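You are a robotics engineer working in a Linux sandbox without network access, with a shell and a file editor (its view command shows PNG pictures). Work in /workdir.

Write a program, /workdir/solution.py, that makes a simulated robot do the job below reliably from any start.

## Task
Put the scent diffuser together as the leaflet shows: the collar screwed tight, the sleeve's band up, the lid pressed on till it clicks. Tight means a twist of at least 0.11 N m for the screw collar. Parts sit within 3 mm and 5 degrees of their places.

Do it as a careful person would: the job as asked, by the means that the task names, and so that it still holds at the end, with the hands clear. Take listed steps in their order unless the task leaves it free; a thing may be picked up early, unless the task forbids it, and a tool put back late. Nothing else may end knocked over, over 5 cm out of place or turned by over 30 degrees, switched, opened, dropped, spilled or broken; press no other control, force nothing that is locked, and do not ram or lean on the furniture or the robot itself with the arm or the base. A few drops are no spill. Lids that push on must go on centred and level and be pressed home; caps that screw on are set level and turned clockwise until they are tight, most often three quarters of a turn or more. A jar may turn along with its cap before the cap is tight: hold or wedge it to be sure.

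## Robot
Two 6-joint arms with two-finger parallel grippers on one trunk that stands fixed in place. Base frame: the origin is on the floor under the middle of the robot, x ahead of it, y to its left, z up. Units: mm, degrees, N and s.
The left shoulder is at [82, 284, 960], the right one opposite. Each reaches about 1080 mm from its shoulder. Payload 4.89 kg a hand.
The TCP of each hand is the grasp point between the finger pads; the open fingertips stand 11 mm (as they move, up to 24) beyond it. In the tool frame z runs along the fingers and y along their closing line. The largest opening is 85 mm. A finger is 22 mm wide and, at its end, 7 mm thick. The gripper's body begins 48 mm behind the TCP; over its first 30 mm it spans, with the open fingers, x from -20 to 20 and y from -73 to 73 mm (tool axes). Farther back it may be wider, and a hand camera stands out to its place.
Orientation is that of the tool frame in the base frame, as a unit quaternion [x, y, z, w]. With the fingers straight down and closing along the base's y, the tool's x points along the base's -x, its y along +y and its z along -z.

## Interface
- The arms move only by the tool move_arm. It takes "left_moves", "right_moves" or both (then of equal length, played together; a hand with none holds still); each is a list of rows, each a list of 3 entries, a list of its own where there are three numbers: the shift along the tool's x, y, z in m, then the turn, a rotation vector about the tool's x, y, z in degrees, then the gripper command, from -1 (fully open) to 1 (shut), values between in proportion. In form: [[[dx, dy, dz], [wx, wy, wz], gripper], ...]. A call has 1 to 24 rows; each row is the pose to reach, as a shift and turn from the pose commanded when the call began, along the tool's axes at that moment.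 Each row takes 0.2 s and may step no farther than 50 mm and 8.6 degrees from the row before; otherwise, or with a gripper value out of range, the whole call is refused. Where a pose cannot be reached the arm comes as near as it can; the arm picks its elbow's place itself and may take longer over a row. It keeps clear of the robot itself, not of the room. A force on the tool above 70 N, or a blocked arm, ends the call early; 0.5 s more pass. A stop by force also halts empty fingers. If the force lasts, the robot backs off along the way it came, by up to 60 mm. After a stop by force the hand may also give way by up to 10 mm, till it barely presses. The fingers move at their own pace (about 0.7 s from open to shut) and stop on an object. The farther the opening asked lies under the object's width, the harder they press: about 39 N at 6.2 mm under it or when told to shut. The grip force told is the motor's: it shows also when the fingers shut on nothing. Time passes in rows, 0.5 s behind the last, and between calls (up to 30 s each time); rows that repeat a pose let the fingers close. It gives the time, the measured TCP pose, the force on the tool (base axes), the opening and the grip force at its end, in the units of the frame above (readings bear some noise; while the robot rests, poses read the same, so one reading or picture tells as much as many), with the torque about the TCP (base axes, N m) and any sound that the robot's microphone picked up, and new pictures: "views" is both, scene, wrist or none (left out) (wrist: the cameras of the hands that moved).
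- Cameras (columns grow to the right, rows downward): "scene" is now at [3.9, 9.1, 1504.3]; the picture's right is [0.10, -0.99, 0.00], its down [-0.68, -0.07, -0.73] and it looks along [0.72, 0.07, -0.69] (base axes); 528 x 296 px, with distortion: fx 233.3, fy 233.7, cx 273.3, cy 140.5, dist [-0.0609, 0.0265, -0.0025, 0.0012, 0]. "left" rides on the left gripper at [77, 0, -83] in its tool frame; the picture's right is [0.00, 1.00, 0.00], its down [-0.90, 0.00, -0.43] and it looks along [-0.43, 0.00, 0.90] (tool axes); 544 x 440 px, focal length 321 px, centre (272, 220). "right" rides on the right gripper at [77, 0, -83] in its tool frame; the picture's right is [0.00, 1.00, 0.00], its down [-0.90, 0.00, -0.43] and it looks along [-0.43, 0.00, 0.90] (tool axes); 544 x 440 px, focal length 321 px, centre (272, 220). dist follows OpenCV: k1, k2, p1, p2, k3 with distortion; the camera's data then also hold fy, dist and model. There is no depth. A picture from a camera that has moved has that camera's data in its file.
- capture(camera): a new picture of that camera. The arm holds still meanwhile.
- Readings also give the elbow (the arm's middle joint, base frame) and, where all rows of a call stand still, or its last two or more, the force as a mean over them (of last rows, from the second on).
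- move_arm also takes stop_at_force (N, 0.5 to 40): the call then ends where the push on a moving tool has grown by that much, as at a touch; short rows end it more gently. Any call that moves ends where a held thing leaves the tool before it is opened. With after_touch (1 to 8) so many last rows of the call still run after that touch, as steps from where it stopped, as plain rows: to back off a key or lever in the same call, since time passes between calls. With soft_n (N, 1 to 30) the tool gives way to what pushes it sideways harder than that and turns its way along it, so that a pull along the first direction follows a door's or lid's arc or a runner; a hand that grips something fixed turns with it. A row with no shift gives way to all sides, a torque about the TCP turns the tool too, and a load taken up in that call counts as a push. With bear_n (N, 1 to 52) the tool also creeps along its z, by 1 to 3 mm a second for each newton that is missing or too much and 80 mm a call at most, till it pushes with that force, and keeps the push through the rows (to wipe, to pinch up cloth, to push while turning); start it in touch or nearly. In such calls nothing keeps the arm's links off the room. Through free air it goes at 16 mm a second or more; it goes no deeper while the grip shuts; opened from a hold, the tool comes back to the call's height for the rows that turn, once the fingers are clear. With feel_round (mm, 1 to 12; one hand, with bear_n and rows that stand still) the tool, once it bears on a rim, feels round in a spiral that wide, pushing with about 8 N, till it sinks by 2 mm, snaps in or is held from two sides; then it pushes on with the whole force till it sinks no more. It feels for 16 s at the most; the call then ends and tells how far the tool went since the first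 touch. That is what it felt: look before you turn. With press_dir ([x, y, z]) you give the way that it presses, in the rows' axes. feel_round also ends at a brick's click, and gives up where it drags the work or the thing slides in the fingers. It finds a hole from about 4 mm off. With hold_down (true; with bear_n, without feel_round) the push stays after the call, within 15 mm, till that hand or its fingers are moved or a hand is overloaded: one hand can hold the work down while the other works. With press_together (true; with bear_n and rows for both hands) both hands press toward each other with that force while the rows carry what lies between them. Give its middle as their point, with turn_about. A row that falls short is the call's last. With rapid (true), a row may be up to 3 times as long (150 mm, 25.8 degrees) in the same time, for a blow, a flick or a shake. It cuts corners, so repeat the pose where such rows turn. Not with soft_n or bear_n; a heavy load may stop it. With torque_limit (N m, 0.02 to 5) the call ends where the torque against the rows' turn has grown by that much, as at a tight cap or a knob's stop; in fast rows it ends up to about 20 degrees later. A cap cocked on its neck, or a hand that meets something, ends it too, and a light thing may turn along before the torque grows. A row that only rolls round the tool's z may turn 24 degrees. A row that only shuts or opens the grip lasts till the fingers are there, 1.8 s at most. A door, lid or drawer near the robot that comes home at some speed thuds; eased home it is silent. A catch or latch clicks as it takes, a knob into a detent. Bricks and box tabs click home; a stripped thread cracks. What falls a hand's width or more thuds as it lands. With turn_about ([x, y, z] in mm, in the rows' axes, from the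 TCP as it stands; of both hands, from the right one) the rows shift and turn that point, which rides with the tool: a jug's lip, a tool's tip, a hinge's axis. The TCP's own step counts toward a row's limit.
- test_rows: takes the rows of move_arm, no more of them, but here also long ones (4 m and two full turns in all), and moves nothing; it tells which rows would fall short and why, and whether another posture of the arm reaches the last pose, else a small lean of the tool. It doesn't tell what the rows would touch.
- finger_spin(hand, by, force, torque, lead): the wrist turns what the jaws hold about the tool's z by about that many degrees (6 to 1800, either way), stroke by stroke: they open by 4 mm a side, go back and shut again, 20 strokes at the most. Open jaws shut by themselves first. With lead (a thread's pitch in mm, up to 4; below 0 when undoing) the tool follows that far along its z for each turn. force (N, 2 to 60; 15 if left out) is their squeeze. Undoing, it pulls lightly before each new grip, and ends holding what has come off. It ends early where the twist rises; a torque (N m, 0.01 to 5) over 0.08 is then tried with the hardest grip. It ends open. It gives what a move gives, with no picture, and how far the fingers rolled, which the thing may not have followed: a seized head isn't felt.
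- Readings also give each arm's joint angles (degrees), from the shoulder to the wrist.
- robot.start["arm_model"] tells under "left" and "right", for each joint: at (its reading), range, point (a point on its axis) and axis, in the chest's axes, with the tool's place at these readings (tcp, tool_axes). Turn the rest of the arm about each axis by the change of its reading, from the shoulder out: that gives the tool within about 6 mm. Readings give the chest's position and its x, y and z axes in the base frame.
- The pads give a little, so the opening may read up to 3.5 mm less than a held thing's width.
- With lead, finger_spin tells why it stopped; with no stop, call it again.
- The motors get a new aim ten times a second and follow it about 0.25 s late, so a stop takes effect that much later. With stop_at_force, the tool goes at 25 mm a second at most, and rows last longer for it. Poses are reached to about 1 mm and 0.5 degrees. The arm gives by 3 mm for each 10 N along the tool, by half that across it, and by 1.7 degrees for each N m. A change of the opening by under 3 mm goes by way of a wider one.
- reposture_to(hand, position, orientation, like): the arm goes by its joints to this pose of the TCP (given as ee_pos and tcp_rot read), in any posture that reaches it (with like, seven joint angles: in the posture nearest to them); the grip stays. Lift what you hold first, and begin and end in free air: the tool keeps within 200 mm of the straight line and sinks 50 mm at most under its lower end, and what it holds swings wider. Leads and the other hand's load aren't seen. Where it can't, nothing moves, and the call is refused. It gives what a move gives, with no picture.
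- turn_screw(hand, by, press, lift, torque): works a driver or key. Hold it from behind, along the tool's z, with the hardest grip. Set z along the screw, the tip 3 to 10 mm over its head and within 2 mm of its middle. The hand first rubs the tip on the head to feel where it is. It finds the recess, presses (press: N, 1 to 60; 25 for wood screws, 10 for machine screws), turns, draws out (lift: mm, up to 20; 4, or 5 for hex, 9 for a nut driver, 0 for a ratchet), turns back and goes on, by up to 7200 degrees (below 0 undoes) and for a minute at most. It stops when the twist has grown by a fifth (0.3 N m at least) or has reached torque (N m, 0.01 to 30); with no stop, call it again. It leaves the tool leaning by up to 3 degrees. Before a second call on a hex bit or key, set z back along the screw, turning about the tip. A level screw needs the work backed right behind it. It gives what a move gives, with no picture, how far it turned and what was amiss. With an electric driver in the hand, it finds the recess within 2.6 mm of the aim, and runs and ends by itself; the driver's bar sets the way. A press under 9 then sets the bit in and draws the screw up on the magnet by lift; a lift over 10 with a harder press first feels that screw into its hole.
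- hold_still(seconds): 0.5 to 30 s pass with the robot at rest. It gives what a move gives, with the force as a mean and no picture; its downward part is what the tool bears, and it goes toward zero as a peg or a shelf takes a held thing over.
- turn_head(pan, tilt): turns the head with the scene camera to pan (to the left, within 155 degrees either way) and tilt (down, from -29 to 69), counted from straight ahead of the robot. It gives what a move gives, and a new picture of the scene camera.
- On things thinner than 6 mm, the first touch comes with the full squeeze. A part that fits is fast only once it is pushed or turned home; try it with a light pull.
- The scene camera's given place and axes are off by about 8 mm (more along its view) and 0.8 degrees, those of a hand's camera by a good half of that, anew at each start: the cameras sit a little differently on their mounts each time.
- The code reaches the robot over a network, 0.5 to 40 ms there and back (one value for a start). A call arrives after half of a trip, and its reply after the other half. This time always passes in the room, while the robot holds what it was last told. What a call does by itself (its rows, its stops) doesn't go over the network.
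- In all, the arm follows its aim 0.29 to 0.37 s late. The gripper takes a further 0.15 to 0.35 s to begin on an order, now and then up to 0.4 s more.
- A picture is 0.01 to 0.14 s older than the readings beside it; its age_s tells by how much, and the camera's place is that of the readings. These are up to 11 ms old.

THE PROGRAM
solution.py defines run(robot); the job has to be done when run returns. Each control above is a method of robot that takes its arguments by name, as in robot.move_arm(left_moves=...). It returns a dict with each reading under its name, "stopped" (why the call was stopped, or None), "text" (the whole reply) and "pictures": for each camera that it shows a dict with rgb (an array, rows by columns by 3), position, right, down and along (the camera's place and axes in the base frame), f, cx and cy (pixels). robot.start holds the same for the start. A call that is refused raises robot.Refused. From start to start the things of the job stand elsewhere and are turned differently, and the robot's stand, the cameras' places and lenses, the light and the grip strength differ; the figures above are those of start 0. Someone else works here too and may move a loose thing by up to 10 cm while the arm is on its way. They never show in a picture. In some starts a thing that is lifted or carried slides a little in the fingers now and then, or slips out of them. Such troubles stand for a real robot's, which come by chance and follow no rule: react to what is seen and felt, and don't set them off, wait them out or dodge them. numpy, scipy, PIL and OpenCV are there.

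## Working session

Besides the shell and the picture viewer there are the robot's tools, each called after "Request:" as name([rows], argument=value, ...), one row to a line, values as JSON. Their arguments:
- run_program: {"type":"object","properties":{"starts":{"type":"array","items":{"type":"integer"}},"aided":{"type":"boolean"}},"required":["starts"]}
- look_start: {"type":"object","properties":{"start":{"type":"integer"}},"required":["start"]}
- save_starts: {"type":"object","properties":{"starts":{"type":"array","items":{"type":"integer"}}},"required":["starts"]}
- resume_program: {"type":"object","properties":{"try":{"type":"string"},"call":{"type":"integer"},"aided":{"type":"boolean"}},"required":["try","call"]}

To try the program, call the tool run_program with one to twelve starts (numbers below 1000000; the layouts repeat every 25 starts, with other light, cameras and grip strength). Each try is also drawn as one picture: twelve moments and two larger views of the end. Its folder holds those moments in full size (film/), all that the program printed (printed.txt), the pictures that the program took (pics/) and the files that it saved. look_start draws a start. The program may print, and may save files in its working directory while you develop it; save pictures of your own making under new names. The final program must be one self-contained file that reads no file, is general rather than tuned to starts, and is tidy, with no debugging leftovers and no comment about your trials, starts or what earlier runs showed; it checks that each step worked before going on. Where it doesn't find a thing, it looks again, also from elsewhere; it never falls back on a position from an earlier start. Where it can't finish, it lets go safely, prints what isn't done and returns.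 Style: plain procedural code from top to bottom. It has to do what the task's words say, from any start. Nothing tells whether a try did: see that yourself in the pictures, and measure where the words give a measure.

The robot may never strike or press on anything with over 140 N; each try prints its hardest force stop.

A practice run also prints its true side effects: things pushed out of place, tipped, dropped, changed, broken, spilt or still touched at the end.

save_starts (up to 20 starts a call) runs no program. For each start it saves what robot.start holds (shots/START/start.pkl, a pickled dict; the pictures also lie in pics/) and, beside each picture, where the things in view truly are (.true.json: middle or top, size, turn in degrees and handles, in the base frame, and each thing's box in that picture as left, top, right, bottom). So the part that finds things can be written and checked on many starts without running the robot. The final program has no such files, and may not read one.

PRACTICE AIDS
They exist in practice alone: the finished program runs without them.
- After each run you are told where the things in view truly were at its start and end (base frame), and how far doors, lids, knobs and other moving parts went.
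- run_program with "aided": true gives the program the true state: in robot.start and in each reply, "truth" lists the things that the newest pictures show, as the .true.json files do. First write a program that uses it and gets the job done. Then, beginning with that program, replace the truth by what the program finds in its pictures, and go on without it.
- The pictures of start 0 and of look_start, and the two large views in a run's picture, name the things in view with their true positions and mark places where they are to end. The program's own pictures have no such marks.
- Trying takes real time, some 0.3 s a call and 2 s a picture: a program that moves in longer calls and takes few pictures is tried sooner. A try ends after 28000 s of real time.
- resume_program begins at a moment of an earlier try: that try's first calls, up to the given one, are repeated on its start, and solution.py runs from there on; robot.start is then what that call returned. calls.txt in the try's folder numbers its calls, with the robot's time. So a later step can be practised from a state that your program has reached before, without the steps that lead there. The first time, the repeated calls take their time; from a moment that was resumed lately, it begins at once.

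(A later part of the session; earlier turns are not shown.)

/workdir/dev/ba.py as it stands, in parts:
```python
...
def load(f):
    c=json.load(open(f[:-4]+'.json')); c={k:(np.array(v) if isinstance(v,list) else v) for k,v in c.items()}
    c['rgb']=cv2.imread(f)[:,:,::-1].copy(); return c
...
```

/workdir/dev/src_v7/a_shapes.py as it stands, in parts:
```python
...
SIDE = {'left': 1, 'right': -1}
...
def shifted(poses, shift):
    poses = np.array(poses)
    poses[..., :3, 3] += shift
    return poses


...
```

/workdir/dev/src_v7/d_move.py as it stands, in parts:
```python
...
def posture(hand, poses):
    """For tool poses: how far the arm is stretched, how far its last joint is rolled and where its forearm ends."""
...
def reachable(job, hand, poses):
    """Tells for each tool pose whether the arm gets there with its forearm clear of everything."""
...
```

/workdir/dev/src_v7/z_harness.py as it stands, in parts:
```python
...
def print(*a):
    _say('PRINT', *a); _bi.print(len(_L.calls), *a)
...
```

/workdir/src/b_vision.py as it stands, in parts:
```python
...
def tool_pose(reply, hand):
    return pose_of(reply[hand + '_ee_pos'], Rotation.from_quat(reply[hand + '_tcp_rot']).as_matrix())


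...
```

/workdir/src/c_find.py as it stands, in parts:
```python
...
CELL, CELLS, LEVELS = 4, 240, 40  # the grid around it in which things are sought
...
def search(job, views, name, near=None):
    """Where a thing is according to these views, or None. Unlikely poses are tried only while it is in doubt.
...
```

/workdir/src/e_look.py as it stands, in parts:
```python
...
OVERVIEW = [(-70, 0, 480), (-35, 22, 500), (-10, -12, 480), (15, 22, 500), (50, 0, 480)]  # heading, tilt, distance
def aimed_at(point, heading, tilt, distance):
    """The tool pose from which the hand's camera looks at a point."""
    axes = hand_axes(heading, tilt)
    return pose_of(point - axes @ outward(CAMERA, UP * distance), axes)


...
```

View /workdir/pics/check_039.png

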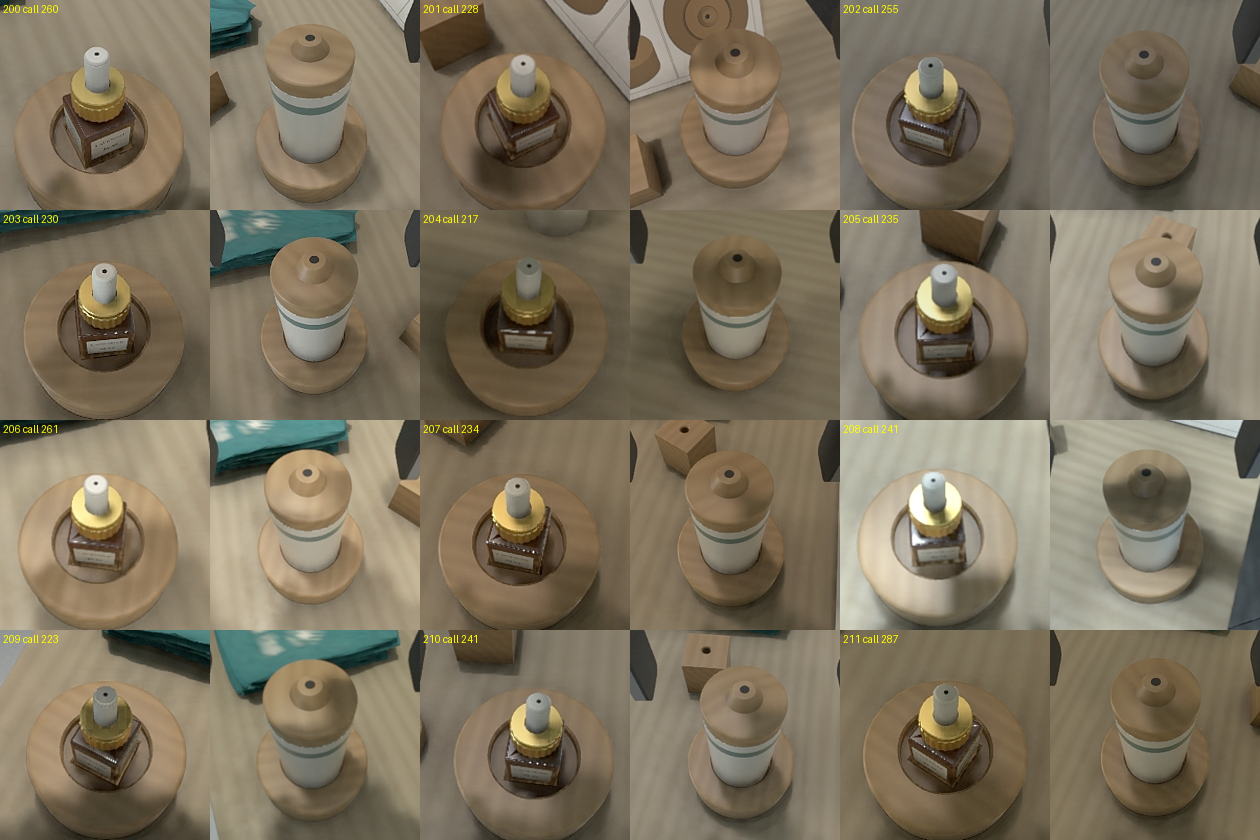

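Request:
run_program(starts=[212,213,214,215,216,217,218,219,220,221,222,223], aided=false)

```text
start 212: the program ran to its end; ended at 597 s after 271 calls; force stops 0; side effects: none; picture: runs/040_start212/film.png
truly, at the start (base frame, mm): diffuser base middle [765.0, -97.0, 759.0], turned -132.0 degrees; square flask middle [651.0, -36.0, 773.0], turned -76.0 degrees; diffuser sleeve middle [867.0, -186.0, 787.0], turned -29.0 degrees; screw collar middle [593.0, -121.0, 747.0], turned 70.0 degrees; diffuser lid middle [534.0, -33.0, 754.0], turned -81.0 degrees; face cloth middle [549.0, -495.0, 853.0], its own corners [[551.0, -316.0, 853.0], [376.0, -485.0, 854.0], [545.0, -664.0, 853.0], [720.0, -495.0, 854.0]], 100% lying open; small spray bottle trigger middle [754.0, -612.0, 1030.0], turned to -0.0 degrees (shut 0.0, open 20.0); small spray bottle middle [733.0, -634.0, 962.0], turned -135.0 degrees; folded teal t-shirt middle [904.0, 160.0, 771.0], turned -134.0 degrees; folded teal t-shirt middle [905.0, 163.0, 750.0], turned -136.0 degrees; drying block middle [860.0, -17.0, 765.0], turned -141.0 degrees
truly, at the end (base frame, mm): diffuser base middle [765.0, -97.0, 759.0], turned -132.0 degrees; square flask middle [765.0, -97.0, 783.0], turned -43.0 degrees; mist nozzle middle [765.0, -97.0, 808.0], turned 118.0 degrees; diffuser sleeve middle [765.0, -97.0, 817.0], turned -9.0 degrees; screw collar middle [765.0, -97.0, 814.0], turned 115.0 degrees; diffuser lid middle [765.0, -97.0, 873.0], turned -53.0 degrees; face cloth middle [549.0, -495.0, 853.0], its own corners [[551.0, -316.0, 853.0], [376.0, -485.0, 854.0], [545.0, -664.0, 853.0], [720.0, -495.0, 854.0]], 100% lying open; small spray bottle middle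 [733.0, -634.0, 962.0], turned -135.0 degrees
truly, parts that move: small spray bottle trigger turns from 0 (shut) to 20 (open) degrees: -0 at the start, -0 to -0 on the way, -0 at the end
Setback: the fingers did not close on the collar as they should
The diffuser is put together.

start 213: the program ran to its end; ended at 627 s after 309 calls; force stops 0; side effects: none; picture: runs/040_start213/film.png
truly, at the start (base frame, mm): diffuser base middle [678.0, -47.0, 759.0], turned -44.0 degrees; square flask middle [701.0, 115.0, 773.0], turned 17.0 degrees; mist nozzle middle [828.0, -43.0, 782.0], turned 146.0 degrees; diffuser sleeve middle [727.0, -166.0, 787.0], turned -136.0 degrees; screw collar middle [744.0, 64.0, 747.0], turned 86.0 degrees; diffuser lid middle [563.0, -96.0, 754.0], turned -167.0 degrees; small spray bottle trigger middle [754.0, -612.0, 1030.0], turned to -0.0 degrees (shut 0.0, open 20.0); face cloth middle [549.0, -495.0, 853.0], its own corners [[551.0, -316.0, 853.0], [376.0, -485.0, 854.0], [545.0, -664.0, 853.0], [720.0, -495.0, 854.0]], 100% lying open; small spray bottle middle [733.0, -634.0, 962.0], turned -135.0 degrees; folded teal t-shirt middle [904.0, 160.0, 771.0], turned -134.0 degrees; folded teal t-shirt middle [905.0, 163.0, 750.0], turned -136.0 degrees; drying block middle [828.0, -43.0, 765.0], turned -124.0 degrees; leaflet middle [983.0, -150.0, 873.0], turned -130.0 degrees
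truly, at the end (base frame, mm): diffuser base middle [678.0, -46.0, 759.0], turned -44.0 degrees; square flask middle [679.0, -46.0, 783.0], turned 45.0 degrees; mist nozzle middle [678.0, -46.0, 808.0], turned 144.0 degrees; diffuser sleeve middle [678.0, -47.0, 817.0], turned -135.0 degrees; screw collar middle [679.0, -46.0, 814.0], turned -36.0 degrees; diffuser lid middle [678.0, -47.0, 873.0], turned -166.0 degrees; face cloth middle [549.0, -495.0, 853.0], its own corners [[551.0, -316.0, 853.0], [376.0, -485.0, 854.0], [545.0, -664.0, 853.0], [720.0, -495.0, 854.0]], 100% lying open; small spray bottle trigger middle [754.0, -612.0, 1030.0], turned to -0.0 degrees (shut 0.0, open 20.0); small spray bottle middle [733.0, -634.0, 962.0], turned -135.0 degrees
truly, parts that move: small spray bottle trigger turns from 0 (shut) to 20 (open) degrees: -0 at the start, -0 to -0 on the way, -0 at the end
Setback: the collar is not where it was
The diffuser is put together.

start 214: the program ran to its end; ended at 3263 s after 917 calls; force stops 1, the hardest at 87 N; side effects: diffuser top on the floor; picture: runs/040_start214/film.png
truly, at the start (base frame, mm): diffuser base middle [839.0, -50.0, 759.0], turned -85.0 degrees; square flask middle [746.0, 39.0, 773.0], turned 166.0 degrees; diffuser sleeve middle [954.0, -77.0, 787.0], turned -111.0 degrees; screw collar middle [661.0, 26.0, 747.0], turned 10.0 degrees; diffuser lid middle [667.0, -164.0, 754.0], turned -127.0 degrees; folded teal t-shirt middle [776.0, 252.0, 771.0], turned -89.0 degrees; folded teal t-shirt middle [774.0, 255.0, 750.0], turned -91.0 degrees; drying block middle [853.0, 64.0, 765.0], turned -87.0 degrees
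truly, at the end (base frame, mm): diffuser base middle [839.0, -50.0, 759.0], turned -85.0 degrees; diffuser sleeve middle [839.0, -50.0, 817.0], turned -109.0 degrees; diffuser lid middle [306.0, -228.0, 28.0], turned -104.0 degrees
Setback: the lid is no longer between the fingers
Setback: the lid is not where it was
Setback: the lid is not where it was
Setback: the lid is not where it was
Setback: the lid is not where it was
Setback: the lid is not where it was
Setback: the lid is not where it was
Setback: the lid is not where it was
Setback: the arm was stopped on its way: stopped in row 9 (left hand): the force on the tool passed its limit at 87 N (the readings are from after the stop) (hand on the other arm); the commanded pose is now the measured one
Setback: the lid was not found
Not done: set the lid on, press the lid home

start 215: the program ran to its end; ended at 596 s after 260 calls; force stops 0; side effects: none; picture: runs/040_start215/film.png
truly, at the start (base frame, mm): diffuser base middle [732.0, -49.0, 759.0], turned -166.0 degrees; square flask middle [982.0, -11.0, 773.0], turned 14.0 degrees; mist nozzle middle [861.0, 31.0, 782.0], turned 133.0 degrees; diffuser sleeve middle [907.0, -156.0, 787.0], turned 100.0 degrees; screw collar middle [720.0, 113.0, 747.0], turned -2.0 degrees; diffuser lid middle [796.0, 91.0, 754.0], turned 121.0 degrees; face cloth middle [584.0, -459.0, 853.0], its own corners [[586.0, -281.0, 853.0], [411.0, -450.0, 854.0], [580.0, -628.0, 853.0], [755.0, -460.0, 854.0]], 100% lying open; folded teal t-shirt middle [939.0, 195.0, 771.0], turned -134.0 degrees; drying block middle [861.0, 31.0, 765.0], turned -137.0 degrees; folded teal t-shirt middle [940.0, 199.0, 750.0], turned -136.0 degrees
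truly, at the end (base frame, mm): diffuser base middle [732.0, -49.0, 759.0], turned -166.0 degrees; diffuser sleeve middle [732.0, -48.0, 817.0], turned 117.0 degrees; diffuser lid middle [732.0, -48.0, 873.0], turned 120.0 degrees; face cloth middle [584.0, -459.0, 853.0], its own corners [[586.0, -281.0, 853.0], [411.0, -450.0, 854.0], [580.0, -628.0, 853.0], [755.0, -460.0, 854.0]], 100% lying open; small spray bottle middle [768.0, -598.0, 962.0], turned -135.0 degrees
truly, parts that move: small spray bottle trigger turns from 0 (shut) to 20 (open) degrees: -0 at the start, -0 to -0 on the way, -0 at the end
The diffuser is put together.

start 216: the program ran to its end; ended at 691 s after 329 calls; force stops 0; side effects: none; picture: runs/040_start216/film.png
truly, at the start (base frame, mm): diffuser base middle [814.0, -165.0, 759.0], turned -114.0 degrees; square flask middle [752.0, -66.0, 773.0], turned -48.0 degrees; mist nozzle middle [842.0, -30.0, 782.0], turned 148.0 degrees; diffuser sleeve middle [657.0, -177.0, 787.0], turned -54.0 degrees; screw collar middle [568.0, -87.0, 747.0], turned -149.0 degrees; diffuser lid middle [654.0, 60.0, 754.0], turned 165.0 degrees; face cloth middle [549.0, -495.0, 853.0], its own corners [[551.0, -316.0, 853.0], [376.0, -485.0, 854.0], [545.0, -664.0, 853.0], [720.0, -495.0, 854.0]], 100% lying open; small spray bottle trigger middle [754.0, -612.0, 1030.0], turned to -0.0 degrees (shut 0.0, open 20.0); small spray bottle middle [733.0, -634.0, 962.0], turned -135.0 degrees; drying block middle [842.0, -30.0, 765.0], turned -122.0 degrees; folded teal t-shirt middle [904.0, 160.0, 771.0], turned -134.0 degrees; folded teal t-shirt middle [905.0, 163.0, 750.0], turned -136.0 degrees
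truly, at the end (base frame, mm): diffuser base middle [814.0, -165.0, 759.0], turned -114.0 degrees; square flask middle [814.0, -165.0, 783.0], turned -114.0 degrees; mist nozzle middle [814.0, -165.0, 808.0], turned 142.0 degrees; diffuser sleeve middle [814.0, -165.0, 817.0], turned -63.0 degrees; screw collar middle [814.0, -165.0, 814.0], turned -169.0 degrees; diffuser lid middle [814.0, -165.0, 873.0], turned 73.0 degrees; face cloth middle [549.0, -495.0, 853.0], its own corners [[551.0, -316.0, 853.0], [376.0, -485.0, 854.0], [545.0, -664.0, 853.0], [720.0, -495.0, 854.0]], 100% lying open; small spray bottle trigger middle [754.0, -612.0, 1030.0], turned to -0.0 degrees (shut 0.0, open 20.0); small spray bottle middle [733.0, -634.0, 962.0], turned -135.0 degrees
truly, parts that move: small spray bottle trigger turns from 0 (shut) to 20 (open) degrees: -0 at the start, -0 to -0 on the way, -0 at the end
Setback: the flask is no longer between the fingers
Setback: the fingers did not close on the lid as they should
The diffuser is put together.

start 217: the program ran to its end; ended at 602 s after 277 calls; force stops 0; side effects: none; picture: runs/040_start217/film.png
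truly, at the start (base frame, mm): diffuser base middle [755.0, -65.0, 759.0], turned -122.0 degrees; square flask middle [840.0, -131.0, 773.0], turned 127.0 degrees; mist nozzle middle [875.0, 0.0, 782.0], turned 124.0 degrees; diffuser sleeve middle [971.0, -47.0, 787.0], turned -111.0 degrees; screw collar middle [834.0, 72.0, 747.0], turned 137.0 degrees; diffuser lid middle [761.0, 90.0, 754.0], turned 52.0 degrees; face cloth middle [584.0, -459.0, 853.0], its own corners [[586.0, -281.0, 853.0], [411.0, -450.0, 854.0], [580.0, -628.0, 853.0], [755.0, -460.0, 854.0]], 100% lying open; small spray bottle trigger middle [790.0, -577.0, 1030.0], turned to -0.0 degrees (shut 0.0, open 20.0); small spray bottle middle [768.0, -598.0, 962.0], turned -135.0 degrees
truly, at the end (base frame, mm): diffuser base middle [755.0, -64.0, 759.0], turned -123.0 degrees; square flask middle [755.0, -65.0, 783.0], turned 146.0 degrees; mist nozzle middle [755.0, -64.0, 808.0], turned 119.0 degrees; diffuser sleeve middle [755.0, -64.0, 817.0], turned -82.0 degrees; screw collar middle [755.0, -65.0, 814.0], turned -86.0 degrees; diffuser lid middle [755.0, -64.0, 873.0], turned 33.0 degrees; face cloth middle [584.0, -459.0, 853.0], its own corners [[586.0, -281.0, 853.0], [411.0, -450.0, 854.0], [580.0, -628.0, 853.0], [755.0, -460.0, 854.0]], 100% lying open; small spray bottle trigger middle [790.0, -577.0, 1030.0], turned to -0.0 degrees (shut 0.0, open 20.0); small spray bottle middle [768.0, -598.0, 962.0], turned -135.0 degrees
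truly, parts that move: small spray bottle trigger turns from 0 (shut) to 20 (open) degrees: -0 at the start, -0 to -0 on the way, -0 at the end
Setback: the fingers did not close on the collar as they should
The diffuser is put together.

start 218: the program ran to its end; ended at 602 s after 268 calls; force stops 0; side effects: none; picture: runs/040_start218/film.png
truly, at the start (base frame, mm): diffuser base middle [851.0, -1.0, 759.0], turned -119.0 degrees; square flask middle [839.0, 136.0, 773.0], turned -31.0 degrees; mist nozzle middle [1012.0, 40.0, 782.0], turned 116.0 degrees; diffuser sleeve middle [717.0, -23.0, 787.0], turned -45.0 degrees; screw collar middle [907.0, -152.0, 747.0], turned 1.0 degrees; diffuser lid middle [804.0, 219.0, 754.0], turned 16.0 degrees; face cloth middle [655.0, -389.0, 853.0], its own corners [[657.0, -210.0, 853.0], [482.0, -379.0, 854.0], [651.0, -557.0, 853.0], [826.0, -389.0, 854.0]], 100% lying open; small spray bottle middle [839.0, -528.0, 962.0], turned -135.0 degrees; folded teal t-shirt middle [1010.0, 266.0, 771.0], turned -134.0 degrees; folded teal t-shirt middle [1011.0, 269.0, 750.0], turned -136.0 degrees
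truly, at the end (base frame, mm): diffuser base middle [851.0, -1.0, 759.0], turned -119.0 degrees; diffuser sleeve middle [850.0, -1.0, 817.0], turned -49.0 degrees; diffuser lid middle [850.0, -1.0, 873.0], turned -85.0 degrees; face cloth middle [655.0, -389.0, 853.0], its own corners [[657.0, -210.0, 853.0], [482.0, -379.0, 854.0], [651.0, -557.0, 853.0], [826.0, -389.0, 854.0]], 100% lying open; small spray bottle trigger middle [860.0, -506.0, 1030.0], turned to -0.0 degrees (shut 0.0, open 20.0)
truly, parts that move: small spray bottle trigger turns from 0 (shut) to 20 (open) degrees: -0 at the start, -0 to -0 on the way, -0 at the end
Setback: the sleeve is not where it was
The diffuser is put together.

start 219: the program ran to its end; ended at 633 s after 298 calls; force stops 0; side effects: none; picture: runs/040_start219/film.png
truly, at the start (base frame, mm): diffuser base middle [720.0, -58.0, 759.0], turned -11.0 degrees; square flask middle [862.0, -158.0, 773.0], turned -65.0 degrees; mist nozzle middle [887.0, -60.0, 782.0], turned 153.0 degrees; diffuser sleeve middle [749.0, 134.0, 787.0], turned -12.0 degrees; screw collar middle [650.0, 51.0, 747.0], turned 149.0 degrees; diffuser lid middle [775.0, -223.0, 754.0], turned 91.0 degrees; face cloth middle [584.0, -459.0, 853.0], its own corners [[586.0, -281.0, 853.0], [411.0, -450.0, 854.0], [580.0, -628.0, 853.0], [755.0, -460.0, 854.0]], 100% lying open; folded teal t-shirt middle [939.0, 195.0, 771.0], turned -134.0 degrees; folded teal t-shirt middle [940.0, 199.0, 750.0], turned -136.0 degrees; drying block middle [887.0, -60.0, 765.0], turned -117.0 degrees
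truly, at the end (base frame, mm): diffuser base middle [720.0, -58.0, 759.0], turned -10.0 degrees; mist nozzle middle [720.0, -58.0, 808.0], turned 157.0 degrees; diffuser sleeve middle [720.0, -58.0, 817.0], turned -26.0 degrees; screw collar middle [720.0, -58.0, 814.0], turned 72.0 degrees; diffuser lid middle [720.0, -58.0, 873.0], turned 99.0 degrees; face cloth middle [584.0, -459.0, 853.0], its own corners [[586.0, -281.0, 853.0], [411.0, -450.0, 854.0], [580.0, -628.0, 853.0], [755.0, -460.0, 854.0]], 100% lying open; small spray bottle trigger middle [790.0, -577.0, 1030.0], turned to -0.0 degrees (shut 0.0, open 20.0); small spray bottle middle [768.0, -598.0, 962.0], turned -135.0 degrees
truly, parts that move: small spray bottle trigger turns from 0 (shut) to 20 (open) degrees: -0 at the start, -0 to -0 on the way, -0 at the end
Setback: the sleeve is no longer between the fingers
The diffuser is put together.

start 220: the program ran to its end; ended at 636 s after 279 calls; force stops 0; side effects: none; picture: runs/040_start220/film.png
truly, at the start (base frame, mm): diffuser base middle [911.0, -132.0, 759.0], turned -22.0 degrees; square flask middle [807.0, 46.0, 773.0], turned -103.0 degrees; mist nozzle middle [843.0, -24.0, 782.0], turned 99.0 degrees; diffuser sleeve middle [845.0, -249.0, 787.0], turned -13.0 degrees; screw collar middle [880.0, 111.0, 747.0], turned 54.0 degrees; diffuser lid middle [711.0, -41.0, 754.0], turned 81.0 degrees; face cloth middle [690.0, -495.0, 853.0], its own corners [[692.0, -316.0, 853.0], [517.0, -485.0, 854.0], [686.0, -664.0, 853.0], [861.0, -495.0, 854.0]], 100% lying open; small spray bottle middle [874.0, -634.0, 962.0], turned -135.0 degrees; drying block middle [843.0, -24.0, 765.0],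 turned -171.0 degrees
truly, at the end (base frame, mm): diffuser base middle [912.0, -132.0, 759.0], turned -23.0 degrees; mist nozzle middle [912.0, -133.0, 808.0], turned 88.0 degrees; diffuser sleeve middle [911.0, -132.0, 817.0], turned 100.0 degrees; diffuser lid middle [911.0, -132.0, 873.0], turned -14.0 degrees; face cloth middle [690.0, -495.0, 853.0], its own corners [[692.0, -316.0, 853.0], [517.0, -485.0, 854.0], [686.0, -664.0, 853.0], [861.0, -495.0, 854.0]], 100% lying open
Setback: the flask is no longer between the fingers
The diffuser is put together.

start 221: the program ran to its end; ended at 620 s after 282 calls; force stops 0; side effects: none; picture: runs/040_start221/film.png
truly, at the start (base frame, mm): diffuser base middle [804.0, -31.0, 759.0], turned -98.0 degrees; square flask middle [683.0, -74.0, 773.0], turned 149.0 degrees; diffuser sleeve middle [791.0, -163.0, 787.0], turned 158.0 degrees; screw collar middle [919.0, -99.0, 747.0], turned 84.0 degrees; diffuser lid middle [680.0, -142.0, 754.0], turned -179.0 degrees; folded teal t-shirt middle [776.0, 252.0, 771.0], turned -89.0 degrees; folded teal t-shirt middle [774.0, 255.0, 750.0], turned -91.0 degrees
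truly, at the end (base frame, mm): diffuser base middle [804.0, -32.0, 759.0], turned -99.0 degrees; diffuser sleeve middle [804.0, -31.0, 817.0], turned 166.0 degrees; diffuser lid middle [804.0, -31.0, 873.0], turned -134.0 degrees
Setback: the sleeve is not where it was
The diffuser is put together.

start 222: the program ran to its end; ended at 580 s after 277 calls; force stops 0; side effects: none; picture: runs/040_start222/film.png
truly, at the start (base frame, mm): diffuser base middle [783.0, -54.0, 759.0], turned -116.0 degrees; square flask middle [848.0, -143.0, 773.0], turned -144.0 degrees; diffuser sleeve middle [722.0, 64.0, 787.0], turned 134.0 degrees; screw collar middle [818.0, 55.0, 747.0], turned 173.0 degrees; diffuser lid middle [766.0, -267.0, 754.0], turned -53.0 degrees; face cloth middle [619.0, -495.0, 853.0], its own corners [[622.0, -316.0, 853.0], [447.0, -485.0, 854.0], [616.0, -664.0, 853.0], [790.0, -495.0, 854.0]], 100% lying open; small spray bottle middle [803.0, -634.0, 962.0], turned -135.0 degrees; leaflet middle [1074.0, -274.0, 873.0], turned -141.0 degrees; folded teal t-shirt middle [974.0, 160.0, 771.0], turned -134.0 degrees
truly, at the end (base frame, mm): diffuser base middle [783.0, -54.0, 759.0], turned -116.0 degrees; square flask middle [783.0, -55.0, 783.0], turned -117.0 degrees; diffuser sleeve middle [783.0, -54.0, 817.0], turned 149.0 degrees; screw collar middle [783.0, -55.0, 814.0], turned 147.0 degrees; diffuser lid middle [783.0, -54.0, 873.0], turned -73.0 degrees; face cloth middle [619.0, -495.0, 853.0], its own corners [[622.0, -316.0, 853.0], [447.0, -485.0, 854.0], [616.0, -664.0, 853.0], [790.0, -495.0, 854.0]], 100% lying open
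The diffuser is put together.

start 223: the program ran to its end; ended at 603 s after 288 calls; force stops 0; side effects: none; picture: runs/040_start223/film.png
truly, at the start (base frame, mm): diffuser base middle [633.0, -218.0, 759.0], turned 129.0 degrees; square flask middle [815.0, -174.0, 773.0], turned 137.0 degrees; diffuser sleeve middle [784.0, -258.0, 787.0], turned -177.0 degrees; screw collar middle [739.0, -52.0, 747.0], turned 159.0 degrees; diffuser lid middle [581.0, -119.0, 754.0], turned -35.0 degrees; face cloth middle [549.0, -565.0, 853.0], its own corners [[551.0, -387.0, 853.0], [376.0, -556.0, 854.0], [545.0, -734.0, 853.0], [720.0, -566.0, 854.0]], 100% lying open; small spray bottle middle [733.0, -704.0, 962.0], turned -135.0 degrees
truly, at the end (base frame, mm): diffuser base middle [633.0, -218.0, 759.0], turned 129.0 degrees; diffuser sleeve middle [633.0, -218.0, 817.0], turned 180.0 degrees; diffuser lid middle [633.0, -218.0, 873.0], turned 11.0 degrees; face cloth middle [549.0, -565.0, 853.0], its own corners [[551.0, -387.0, 853.0], [376.0, -556.0, 854.0], [545.0, -734.0, 853.0], [720.0, -566.0, 854.0]], 100% lying open; small spray bottle middle [733.0, -704.0, 962.0], turned -135.0 degrees
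The diffuser is put together.
```

View /workdir/runs/040_start214/film.png

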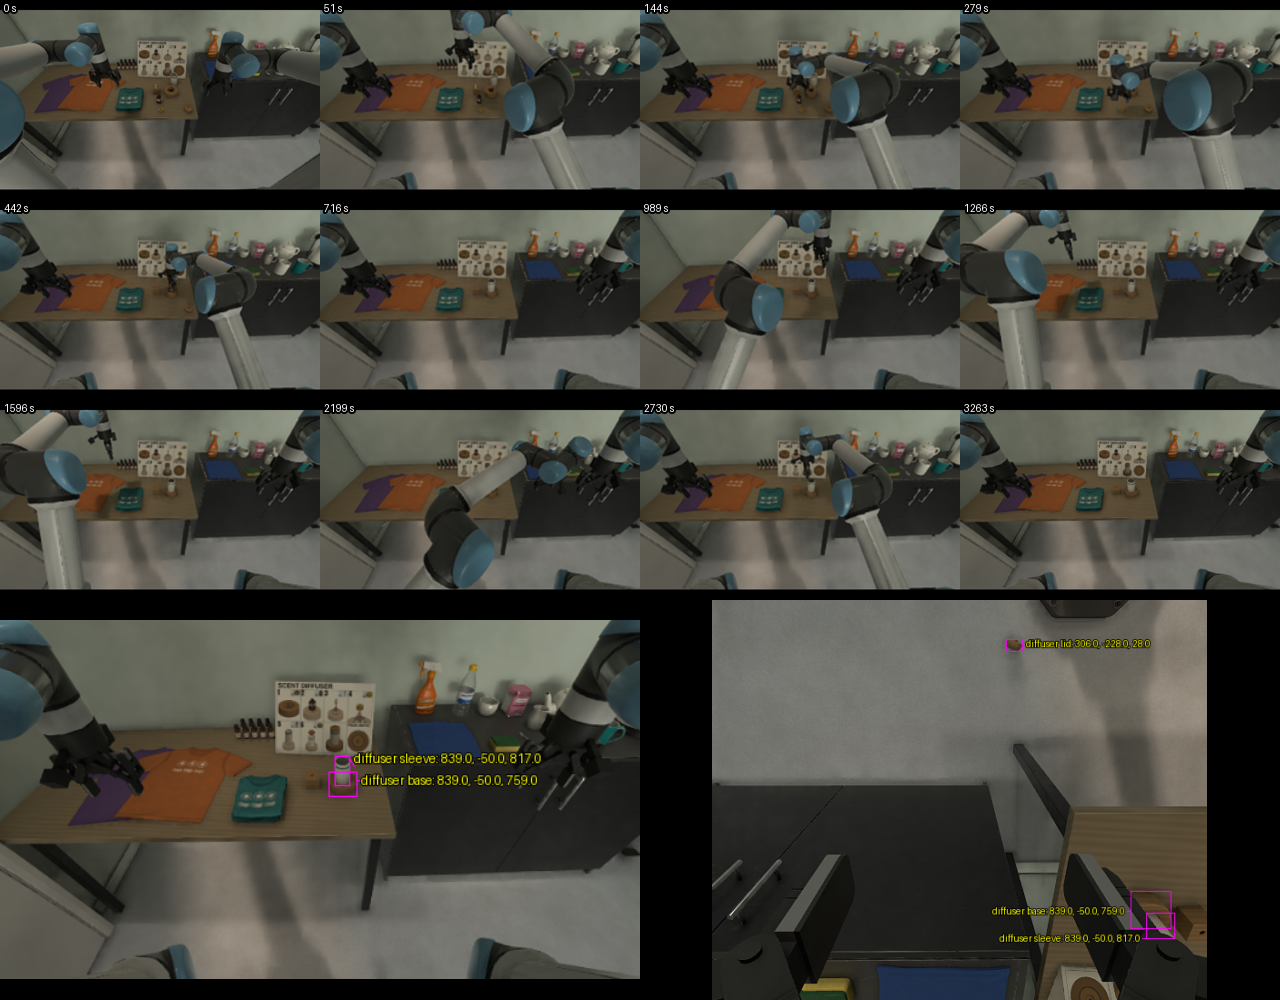

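```bash
cd /workdir && python3 - <<'E'
import glob,json,re,numpy as np
t={int(l.split()[0]):float(l.split()[1]) for l in open('runs/040_start214/calls.txt') if l.strip() and l.split()[0].isdigit()}
fs=sorted(glob.glob('runs/040_start214/pics/*.json'),key=lambda f:int(re.search(r'/(\d+)_',f).group(1)))
print(len(fs),len(t))
for f in fs:
    n=int(re.search(r'/(\d+)_',f).group(1));c=json.load(open(f))
    if 255<n<400 or n>980: print(n,f.split('_')[-1][:-5],np.round(c['position']).astype(int).tolist(),np.round(c['along'],2).tolist())
E
tail -5 runs/040_start214/calls.txt
```

```text
333 917
913 3224.4 s move_arm
914 3225.2 s move_arm
915 3256.2 s move_arm
916 3258.5 s move_arm
917 3262.5 s move_arm
```

```bash
cd /workdir && python3 - <<'E'
import glob,json,re,numpy as np
fs=sorted(glob.glob('runs/040_start214/pics/*.json'),key=lambda f:int(re.search(r'pics/(\d+)_',f).group(1)))
out=[]
for f in fs:
    n=int(re.search(r'pics/(\d+)_',f).group(1));c=json.load(open(f))
    p=np.array(c['position']);a=np.array(c['along']);q=p+a*(755-p[2])/a[2]
    if n>225: out.append(f"{n}{f.split('_')[-1][0]} {p[2]:.0f}>({q[0]:.0f},{q[1]:.0f})")
print(' | '.join(out))
E
sed -n '240,275p' runs/040_start214/calls.txt | tr '\n' ';'
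```

```text
251r 974>(851,-31) | 253r 972>(858,-58) | 255r 921>(984,-92) | 257r 921>(973,-50) | 259r 932>(1003,-63) | 267r 1023>(995,8) | 269r 1025>(998,9) | 274r 913>(889,-29) | 286r 1000>(849,-31) | 288r 1001>(860,-58) | 290r 953>(665,-163) | 293r 954>(665,-163) | 295r 923>(669,-161) | 304r 1174>(793,-85) | 306r 1079>(782,-84) | 309r 1206>(779,-78) | 311r 1078>(779,-72) | 313r 1172>(788,-72) | 316r 1012>(839,-59) | 318r 1013>(849,-53) | 320r 1013>(846,-43) | 322r 1012>(833,-38) | 327l 1174>(792,-73) | 329l 1079>(784,-70) | 331l 1206>(686,-78) | 333l 1079>(781,-82) | 335l 1172>(702,-82) | 341r 1011>(864,-59) | 343r 1011>(852,-26) | 345r 1044>(863,-4) | 347r 1044>(883,-71) | 351r 1173>(830,-56) | 353r 1078>(818,-56) | 356r 1206>(768,-50) | 358r 1079>(814,-43) | 362r 1174>(812,-44) | 364r 1011>(839,-62) | 367r 1014>(849,-52) | 369r 1012>(845,-41) | 371r 1013>(833,-39) | 376l 1174>(828,-42) | 378l 1078>(819,-41) | 381l 1206>(708,-51) | 383l 1078>(813,-54) | 385l 1173>(736,-56) | 389l 1173>(777,9) | 391l 1078>(766,11) | 393l 1205>(745,-1) | 395l 1079>(764,-4) | 398l 1174>(774,-7) | 401l 1173>(855,206) | 403l 1078>(847,176) | 406l 1207>(826,210) | 408l 1079>(843,208) | 410l 1173>(853,203) | 413l 1173>(752,-203) | 416l 1078>(847,-203) | 418l 1207>(554,-210) | 420l 1078>(842,-215) | 424l 1174>(524,-216) | 430r 1011>(864,-60) | 433r 1011>(853,-25) | 435r 1044>(861,-1) | 437r 1043>(881,-70) | 441r 1172>(828,-53) | 443r 1078>(815,-58) | 445r 1206>(767,-50) | 447r 1077>(816,-43) | 450r 1174>(812,-41) | 453r 1012>(840,-62) | 455r 1013>(848,-53) | 457r 1012>(844,-42) | 459r 1013>(833,-39) | 463l 1174>(827,-43) | 465l 1079>(816,-38) | 467l 1207>(709,-48) | 469l 1078>(812,-53) | 472l 1174>(734,-54) | 474l 1174>(777,7) | 476l 1079>(765,10) | 478l 1207>(747,1) | 480l 1080>(763,-6) | 482l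 1174>(777,-5) | 485l 1174>(856,204) | 487l 1079>(845,176) | 489l 1206>(825,212) | 492l 1079>(843,205) | 494l 1172>(855,203) | 496l 1174>(753,-204) | 498l 1079>(844,-205) | 500l 1208>(556,-210) | 502l 1078>(844,-214) | 507l 1174>(524,-215) | 512r 1010>(864,-60) | 514r 1010>(853,-25) | 516r 1044>(861,-1) | 518r 1043>(882,-68) | 522r 1174>(829,-53) | 525r 1077>(817,-55) | 527r 1208>(767,-48) | 530r 1077>(814,-44) | 532r 1173>(811,-42) | 534r 1012>(839,-60) | 536r 1012>(848,-52) | 538r 1012>(846,-42) | 540r 1013>(832,-39) | 544l 1174>(827,-41) | 546l 1078>(817,-39) | 548l 1206>(705,-49) | 550l 1079>(813,-51) | 552l 1173>(738,-53) | 554l 1174>(776,3) | 556l 1079>(767,11) | 559l 1207>(744,-1) | 562l 1078>(761,-7) | 564l 1173>(777,-5) | 567l 1176>(855,203) | 570l 1078>(846,177) | 572l 1207>(827,210) | 574l 1080>(844,205) | 576l 1174>(854,204) | 579r 904>(1055,-126) | 581r 903>(1054,-126) | 583r 938>(1053,-125) | 585r 938>(1054,-124) | 590r 1174>(828,-54) | 593r 1078>(814,-58) | 595r 1207>(767,-47) | 597r 1076>(815,-43) | 599r 1172>(811,-43) | 601r 1012>(839,-61) | 603r 1013>(848,-51) | 605r 1013>(844,-42) | 607r 1012>(832,-39) | 613l 1173>(826,-42) | 615l 1079>(818,-37) | 617l 1206>(708,-49) | 620l 1079>(815,-54) | 622l 1174>(735,-52) | 624l 1174>(776,5) | 626l 1079>(766,9) | 628l 1207>(748,1) | 630l 1078>(764,-6) | 632l 1172>(773,-5) | 635l 1173>(857,205) | 637l 1080>(845,175) | 639l 1208>(827,210) | 641l 1079>(843,206) | 643l 1174>(854,205) | 645l 1173>(753,-205) | 647l 1078>(846,-203) | 649l 1208>(556,-211) | 651l 1080>(842,-216) | 655l 1173>(524,-215) | 660r 1172>(856,-204) | 662r 1078>(846,-178) | 664r 1205>(826,-208) | 666r 1077>(843,-205) | 668r 1173>(856,-206) | 670r 1174>(754,204) | 672r 1078>(845,203) | 674r 1206>(556,210) | 676r 1078>(840,216) | 680r 1174>(523,215)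 | 682r 985>(866,-61) | 685r 984>(854,-26) | 687r 967>(994,-238) | 689r 968>(993,-237) | 694r 1173>(913,-205) | 696r 1078>(979,-176) | 698r 1206>(843,-238) | 700r 1078>(978,-235) | 702r 1172>(903,-232) | 704r 1012>(840,-60) | 706r 1012>(848,-53) | 708r 1012>(845,-41) | 710r 1014>(832,-39) | 715l 1174>(731,-233) | 717l 1078>(981,-227) | 719l 1208>(530,-237) | 721l 1077>(811,-243) | 726l 1173>(497,-227) | 729l 1174>(778,4) | 731l 1080>(765,8) | 733l 1207>(746,1) | 736l 1078>(764,-6) | 738l 1175>(774,-6) | 741l 1175>(858,203) | 743l 1080>(845,174) | 745l 1207>(826,210) | 747l 1078>(842,205) | 749l 1174>(855,204) | 752l 1173>(751,-203) | 754l 1078>(845,-203) | 756l 1207>(555,-211) | 758l 1079>(845,-213) | 762l 1173>(524,-217) | 766r 1173>(858,-209) | 768r 1079>(843,-177) | 770r 1206>(826,-211) | 773r 1078>(843,-205) | 775r 1173>(855,-205) | 777r 1173>(753,205) | 779r 1079>(844,200) | 781r 1206>(555,211) | 783r 1078>(841,215) | 788r 1173>(524,215) | 790r 984>(865,-63) | 792r 984>(854,-26) | 795r 966>(997,-242) | 797r 968>(997,-241) | 801r 1172>(912,-206) | 803r 1079>(982,-175) | 805r 1206>(846,-244) | 807r 1078>(981,-237) | 809r 1174>(915,-236) | 811r 1012>(840,-61) | 813r 1012>(848,-52) | 815r 1012>(846,-42) | 817r 1012>(832,-39) | 823l 1173>(716,-238) | 825l 1078>(982,-234) | 827l 1206>(513,-242) | 829l 1079>(800,-250) | 833l 1172>(497,-225) | 835l 968>(879,-37) | 837l 968>(857,-88) | 839l 1009>(754,303) | 841l 989>(750,304) | 845l 1174>(751,203) | 847l 1080>(739,175) | 850l 1206>(749,305) | 852l 1080>(738,298) | 855l 1173>(747,298) | 860r 1012>(841,-60) | 862r 1011>(848,-49) | 864r 1012>(846,-41) | 866r 1011>(833,-39) | 868r 1174>(656,297) | 870r 1077>(739,296) | 872r 1206>(418,304) | 877r 1173>(660,298) | 879r 1078>(740,297) | 881r 1207>(418,304) | 885r 1087>(719,271) | 889r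 1173>(505,222) | 891r 1012>(841,-58) | 894r 1012>(850,-53) | 896r 1012>(846,-41) | 898r 1013>(834,-40) | 903l 1173>(751,206) | 905l 1078>(738,176) | 908l 1208>(748,305) | 910l 1079>(738,300) | 912l 1173>(748,298) | 914l 1173>(775,6) | 916l 1078>(767,8) | 918l 1208>(745,-1) | 920l 1078>(766,-4) | 922l 1172>(774,-6) | 925l 1174>(855,204) | 927l 1078>(848,175) | 929l 1205>(826,212) | 931l 1078>(842,203) | 933l 1175>(853,204) | 936l 1173>(754,-204) | 939l 1078>(846,-202) | 941l 1206>(555,-209) | 943l 1079>(841,-215) | 947l 1173>(525,-216) | 952r 1174>(856,-204) | 954r 1076>(846,-176) | 956r 1206>(826,-210) | 958r 1078>(843,-205) | 961r 1174>(854,-204) | 963r 1173>(753,204) | 965r 1078>(846,203) | 967r 1208>(556,209) | 969r 1077>(843,218) | 973r 1173>(523,215) | 977r 1172>(606,-6) | 979r 1078>(595,-8) | 981r 1205>(608,-2) | 983r 1078>(622,6) | 985r 1174>(603,4)
240 520.1 s move_arm;241 522.0 s move_arm;242 524.2 s move_arm;243 527.6 s move_arm;244 529.2 s move_arm;245 531.4 s move_arm;246 534.1 s move_arm;247 534.9 s move_arm;248 538.6 s move_arm;249 539.5 s move_arm;250 542.9 s move_arm;251 543.7 s move_arm;252 547.4 s move_arm;253 548.2 s move_arm;254 549.9 s move_arm;255 550.8 s move_arm;256 554.5 s move_arm;257 556.0 s move_arm;258 558.2 s move_arm;259 561.3 s move_arm;260 564.3 s move_arm;261 565.7 s move_arm;262 568.0 s move_arm;263 570.6 s move_arm;264 571.4 s move_arm;265 574.1 s move_arm;266 574.9 s move_arm;267 577.6 s move_arm;268 578.4 s move_arm;269 581.1 s move_arm;270 581.9 s move_arm;271 584.6 s move_arm;272 585.4 s move_arm;273 617.9 s move_arm;274 618.7 s move_arm;275 622.0 s move_arm;
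```

```bash
cd /workdir && sed -n 40,80p dev/common.py; cat > dev/t_arms.py <<'E'
exec(open('/workdir/dev/common.py').read())
def gap_to_parked(hand,poses):
    arm=posture(hand,poses)
    pts=np.concatenate([arm.joints,poses[:,None,:3,3],(poses[:,:3,3]-242*poses[:,:3,2])[:,None]],1)
    return np.hypot(np.maximum(pts[...,0]-430,0),pts[...,1]+430*SIDE[hand])
job=SimpleNamespace(table=740,things={},mounted={},room=np.zeros((CELLS,CELLS)))
for hand,spot in [('right',(750,304)),('right',(860,210)),('left',(995,-240)),('left',(780,0)),('left',(610,0))]:
    print(hand,spot)
    for heading,tilt,distance in OVERVIEW:
        pose=aimed_at([*spot,740],heading*SIDE[hand],tilt,distance)
        pose[:2,3]=np.clip(pose[:2,3],[380,-320],[900,320])
        while not reachable(job,hand,pose) and pose[0,3]>380: pose=shifted(pose,[-15,0,0])
        print('  ',heading,reachable(job,hand,pose),pose[:3,3].round(),gap_to_parked(hand,pose[None]).round()[0])
for run in sorted(glob.glob('/workdir/runs/03[1-8]_*/calls.pkl')):
    calls=pickle.load(open(run,'rb'))[0]
    if run.endswith('038_start112/calls.pkl'): print(type(calls[5]), calls[5].keys() if hasattr(calls[5],'keys') else [type(x) for x in calls[5]])
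E
python3 dev/t_arms.py; sed -n 1,60p src/z_harness.py
```

```text
    for f in glob.glob(run+'/pics/*.json'):
        if 'true' not in f: idx.setdefault(tuple(json.load(open(f))['position']),[]).append(f[:-5]+'.png')
    views={};used={}
    for i,(n,k,r,st) in enumerate(calls,1):
        for h,p in r['pictures'].items():
            if h in SIDE and idx:
                key=tuple(np.round(p['position'],1).tolist());fs=sorted(idx[key],key=lambda f:int(os.path.basename(f).split('_')[0]));u=used[key]=used.get(key,-1)+1
                views[i]=(fs[min(u,len(fs)-1)],h)
    def view(i):
        f,h=views[i];r=calls[i-1][2];return make_view({**r,'pictures':{h:{**r['pictures'][h],'rgb':np.array(Image.open(f).convert('RGB'))}}},h)
    def job(i): return SimpleNamespace(**{**calls[i-1][3],'tint':{h:np.broadcast_to(t,(CELLS,CELLS,4)).astype(np.float32) for h,t in calls[i-1][3]['tint'].items()}},doubted=[],missed={h:[] for h in SIDE},room=room,reply=calls[i-1][2])
    return SimpleNamespace(calls=calls,views=views,view=view,job=job,dir=run)
def tr_of(r,name):
    for t in r.get('truth') or []:
        if TN.get(t['name'])==name: return t
def held_log(R):
    for i,(n,k,r,st) in enumerate(R.calls,1):
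        if st and st['held'] and n=='move_arm':
            h='left' if 'left_moves' in k else 'right';t=tr_of(r,st['held']);T=tool_pose(r,h)
            yield i,h,st['held'],r,t,(inward(T,t['centre'])-middle_of(st['held'],st['grasp']) if t else None)

def regrid(calls,room):
    c=calls[-1][3].get('corner')
    if c is None: return room
    d=(c-GRID[0,0])/CELL
    return cv2.warpAffine(room.astype(np.float32),np.float32([[1,0,d[0]],[0,1,d[1]]]),(CELLS,CELLS))
right (750, 304)
   -70 True [ 616.  183. 1090.] [327. 388. 449. 309. 309.]
   -35 True [ 532.  152. 1030.] [391. 439. 489. 297. 332.]
   -10 True [ 367.  295. 1109.] [207. 244. 283. 135. 127.]
   15 True [ 493.  320. 1030.] [169. 205. 241. 127.  87.]
   50 True [ 427.  320. 1090.] [191. 229. 269. 110. 110.]
right (860, 210)
   -70 True [ 711.   89. 1090.] [435. 499. 562. 442. 442.]
   -35 True [ 642.   58. 1030.] [472. 532. 592. 429. 446.]
   -10 True [ 507.  201. 1109.] [292. 348. 405. 242. 254.]
   15 True [ 603.  279. 1030.] [203. 253. 308. 230. 154.]
   50 True [ 447.  309. 1090.] [201. 239. 283. 122. 122.]
left (995, -240)
   -70 True [ 675. -119. 1090.] [398. 461. 524. 396. 396.]
   -35 True [ 777.  -88. 1030.] [474. 538. 601. 488. 480.]
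   -10 True [ 480. -231. 1109.] [262. 315. 370. 205. 215.]
   15 True [ 573. -309. 1030.] [175. 219. 271. 188. 113.]
   50 True [ 420. -320. 1090.] [192. 229. 267. 110. 110.]
left (780, 0)
   -70 True [ 736.  121. 1090.] [611. 675. 738. 631. 631.]
   -35 True [ 562.  152. 1030.] [652. 714. 776. 597. 637.]
   -10 True [ 697.    9. 1109.] [519. 583. 645. 514. 535.]
   15 True [ 523.  -69. 1030.] [403. 450. 498. 373. 338.]
   50 True [ 697.  -99. 1090.] [421. 485. 548. 425. 425.]
left (610, 0)
   -70 True [ 566.  121. 1090.] [583. 645. 707. 568. 568.]
   -35 True [ 392.  152. 1030.] [661. 722. 783. 582. 634.]
   -10 True [ 557.    9. 1109.] [482. 544. 605. 457. 465.]
   15 True [ 380.  -69. 1030.] [415. 455. 494. 361. 338.]
   50 True [ 527.  -99. 1090.] [391. 446. 501. 345. 345.]
<class 'tuple'> [<class 'str'>, <class 'dict'>, <class 'dict'>, <class 'dict'>]


# ================================================================ DEV HARNESS
import pickle as _pk, time as _tm, traceback as _tb, builtins as _bi
np.set_printoptions(precision=2, suppress=True, linewidth=200)
_DROPS, _SEED, _LAY = [], 3, []
_L = SimpleNamespace(calls=[], notes=[], job=None, f=None, truth={}, seen={}, quiet=False)
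_TN = {'diffuser base': 'base', 'square flask': 'flask', 'mist nozzle': 'nozzle', 'drying block': 'block', 'screw collar': 'collar', 'diffuser sleeve': 'sleeve', 'diffuser lid': 'lid'}
def _say(*a):
    _L.f.write('%3d %5.0f ' % (len(_L.calls), _L.clock) + ' '.join(str(x) for x in a) + '\n'); _L.f.flush()
def print(*a):
    _say('PRINT', *a); _bi.print(len(_L.calls), *a)
def _watch(j, h, r):
    for t in r.get('truth') or []:
        n = _TN.get(t['name'])
        if n is None or j is None: continue
        held = j.held == n
        c = inward(tool_pose(r, h), t['centre']) if held else np.array(t['centre'])
        o = _L.seen.get(n)
        if o and o[0] == held and np.linalg.norm(c - o[1]) > 2.5 and not (n == 'collar' and n in j.mounted):
            _say('!! TRUTH', n, 'slid' if held else 'moved', (c - o[1]).round(1), 'to', t['centre'], 'tilt', o[2], '->', t['tilt'], 'down', -tool_pose(r, h)[2, :3] if held else '')
            o = None
        if not o or o[0] != held: _L.seen[n] = held, c, t['tilt']
class _Robot:
    def __init__(s, r): s.r, s.start, s.Refused = r, r.start, r.Refused
    def __getattr__(s, n):
        def call(**k):
            if n == 'move_arm' and _L.job and _L.job.held in _L.drops:
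                d = _L.drops[_L.job.held]; d[0] -= 1
                rows = k.get('left_moves') or k.get('right_moves')
                if d[0] <= 0 and len(rows) > 6:
                    i = int(2 + d[1] * (len(rows) - 5))
                    for row in rows[i:i + 2]: row[2] = 1 - 2 * (WIDTH[_L.job.held] + 9) / 85
                    _say('INJECT', _L.job.held, 'row', i, 'of', len(rows), 'call', d[2]); del _L.drops[_L.job.held]
            if _L.clock > 1900: raise RuntimeError('harness time cap')
            r = getattr(s.r, n)(**k)
            q = {a: b for a, b in r.items() if a not in ('pictures', 'arm_model')}
            q['pictures'] = {c: {a: b for a, b in p.items() if a != 'rgb'} for c, p in (r.get('pictures') or {}).items()}
            j = _L.job
            st = j and dict(things={a: b.copy() for a, b in j.things.items()}, mount=dict(j.mount), held=j.held, grasp=j.grasp, tint=dict(j.tint), table=j.table, corner=getattr(j,'corner',None), mounted={a: b.copy() for a, b in j.mounted.items()}, level=dict(j.level), active=j.active)
            _L.calls.append((n, k, q, st)); _L.clock = r.get('clock', _L.clock)
            for t in r.get('truth') or []:
                if t['name'] in _TN: _L.truth[_TN[t['name']]] = t
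            h = 'left' if 'left_moves' in k else 'right'
            _watch(j, h, r)
            if n == 'move_arm' and (r['stopped'] or r.get('heard') or ('bear_n' in k and 'torque_limit' not in k)):
                _say('   call', h, r[h + '_ee_pos'], 'F', r[h + '_force'], 'T', r[h + '_wrist_torque'], 'gap', r[h + '_finger_gap'], r.get('heard') or '', (r['stopped'] or '').split('): ')[-1][:32], {a: b for a, b in k.items() if a in ('bear_n', 'feel_round')} or '')
            return r
        return call
def _err(name, pose):
    t = _L.truth.get(name)
    if t is None or pose is None: return None
    return '%s lean %.1f/%s' % ((middle_of(name, pose) - t['centre']).round(1), lean(pose), t['tilt']) + (' yaw %.1f' % wrapped(bearing(pose[:, 0]) - t['yaw'], 90) if name in ('base', 'flask', 'block') else '')
def _wrap(name, after):
    f = globals()[name]
    def g(*a, **k):
        if isinstance(a[0], SimpleNamespace): _L.job = a[0]
        t0 = _tm.process_time(); r = f(*a, **k)
        try:
            m = after(r, *a)
```

```bash
cd /workdir && cat >> dev/t_arms.py <<'E'
rows=[]
for run in sorted(glob.glob('/workdir/runs/0[23]*_*/calls.pkl')):
    try: calls=pickle.load(open(run,'rb'))[0]
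    except Exception as e: continue
    best=(1e9,)
    for i,c in enumerate(calls):
        n,k,r=c[:3]
        if n!='move_arm' or i<3: continue
        h='left' if 'left_moves' in k else 'right';P=tool_pose(r,h);g=gap_to_parked(h,P[None]).min()
        if g<best[0]: best=(round(g),run.split('/')[-2],i,h,P[:3,3].round().tolist(),c[3] and c[3].get('held'))
    rows.append(best)
rows.sort();print(len(rows));[print(r) for r in rows[:28]]
E
python3 dev/t_arms.py | tail -29
```

```text
84
(92, '035_start105', 498, 'left', [551.0, -321.0, 1030.0], None)
(94, '027_start71', 555, 'left', [557.0, -320.0, 1029.0], None)
(95, '027_start61', 5, 'left', [552.0, -319.0, 1034.0], None)
(97, '035_start109', 463, 'left', [560.0, -319.0, 1029.0], None)
(104, '023_start49', 13, 'left', [478.0, -307.0, 1019.0], None)
(117, '023_start44', 488, 'right', [433.0, 312.0, 1089.0], None)
(119, '026_start58', 221, 'left', [446.0, -311.0, 1089.0], None)
(121, '028_start73', 331, 'right', [446.0, 309.0, 1090.0], None)
(121, '028_start76', 126, 'right', [447.0, 310.0, 1090.0], None)
(121, '029_start85', 203, 'right', [447.0, 309.0, 1089.0], None)
(121, '035_start106', 531, 'right', [446.0, 310.0, 1089.0], None)
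(121, '035_start111', 207, 'left', [446.0, -310.0, 1089.0], None)
(122, '034_start97', 298, 'right', [446.0, 309.0, 1091.0], None)
(146, '035_start97', 331, 'left', [622.0, -162.0, 810.0], None)
(148, '034_start103', 152, 'right', [634.0, 127.0, 821.0], None)
(151, '037_start104', 123, 'left', [650.0, -120.0, 860.0], None)
(165, '034_start102', 285, 'right', [512.0, 241.0, 1028.0], None)
(179, '035_start102', 103, 'left', [635.0, -169.0, 879.0], None)
(181, '023_start43', 28, 'right', [509.0, 267.0, 1090.0], None)
(185, '027_start62', 233, 'left', [381.0, -221.0, 1028.0], None)
(202, '025_start58', 75, 'right', [488.0, 204.0, 1032.0], None)
(208, '026_start57', 354, 'right', [680.0, 116.0, 816.0], None)
(216, '023_start45', 8, 'left', [499.0, -190.0, 1070.0], None)
(217, '035_start110', 157, 'left', [514.0, -191.0, 1029.0], None)
(218, '028_start75', 223, 'right', [489.0, 188.0, 1030.0], None)
(227, '023_start41', 7, 'left', [472.0, -182.0, 1032.0], None)
(229, '024_start55', 7, 'left', [501.0, -177.0, 1054.0], None)
(237, '024_start52', 9, 'left', [475.0, -169.0, 1062.0], None)
```

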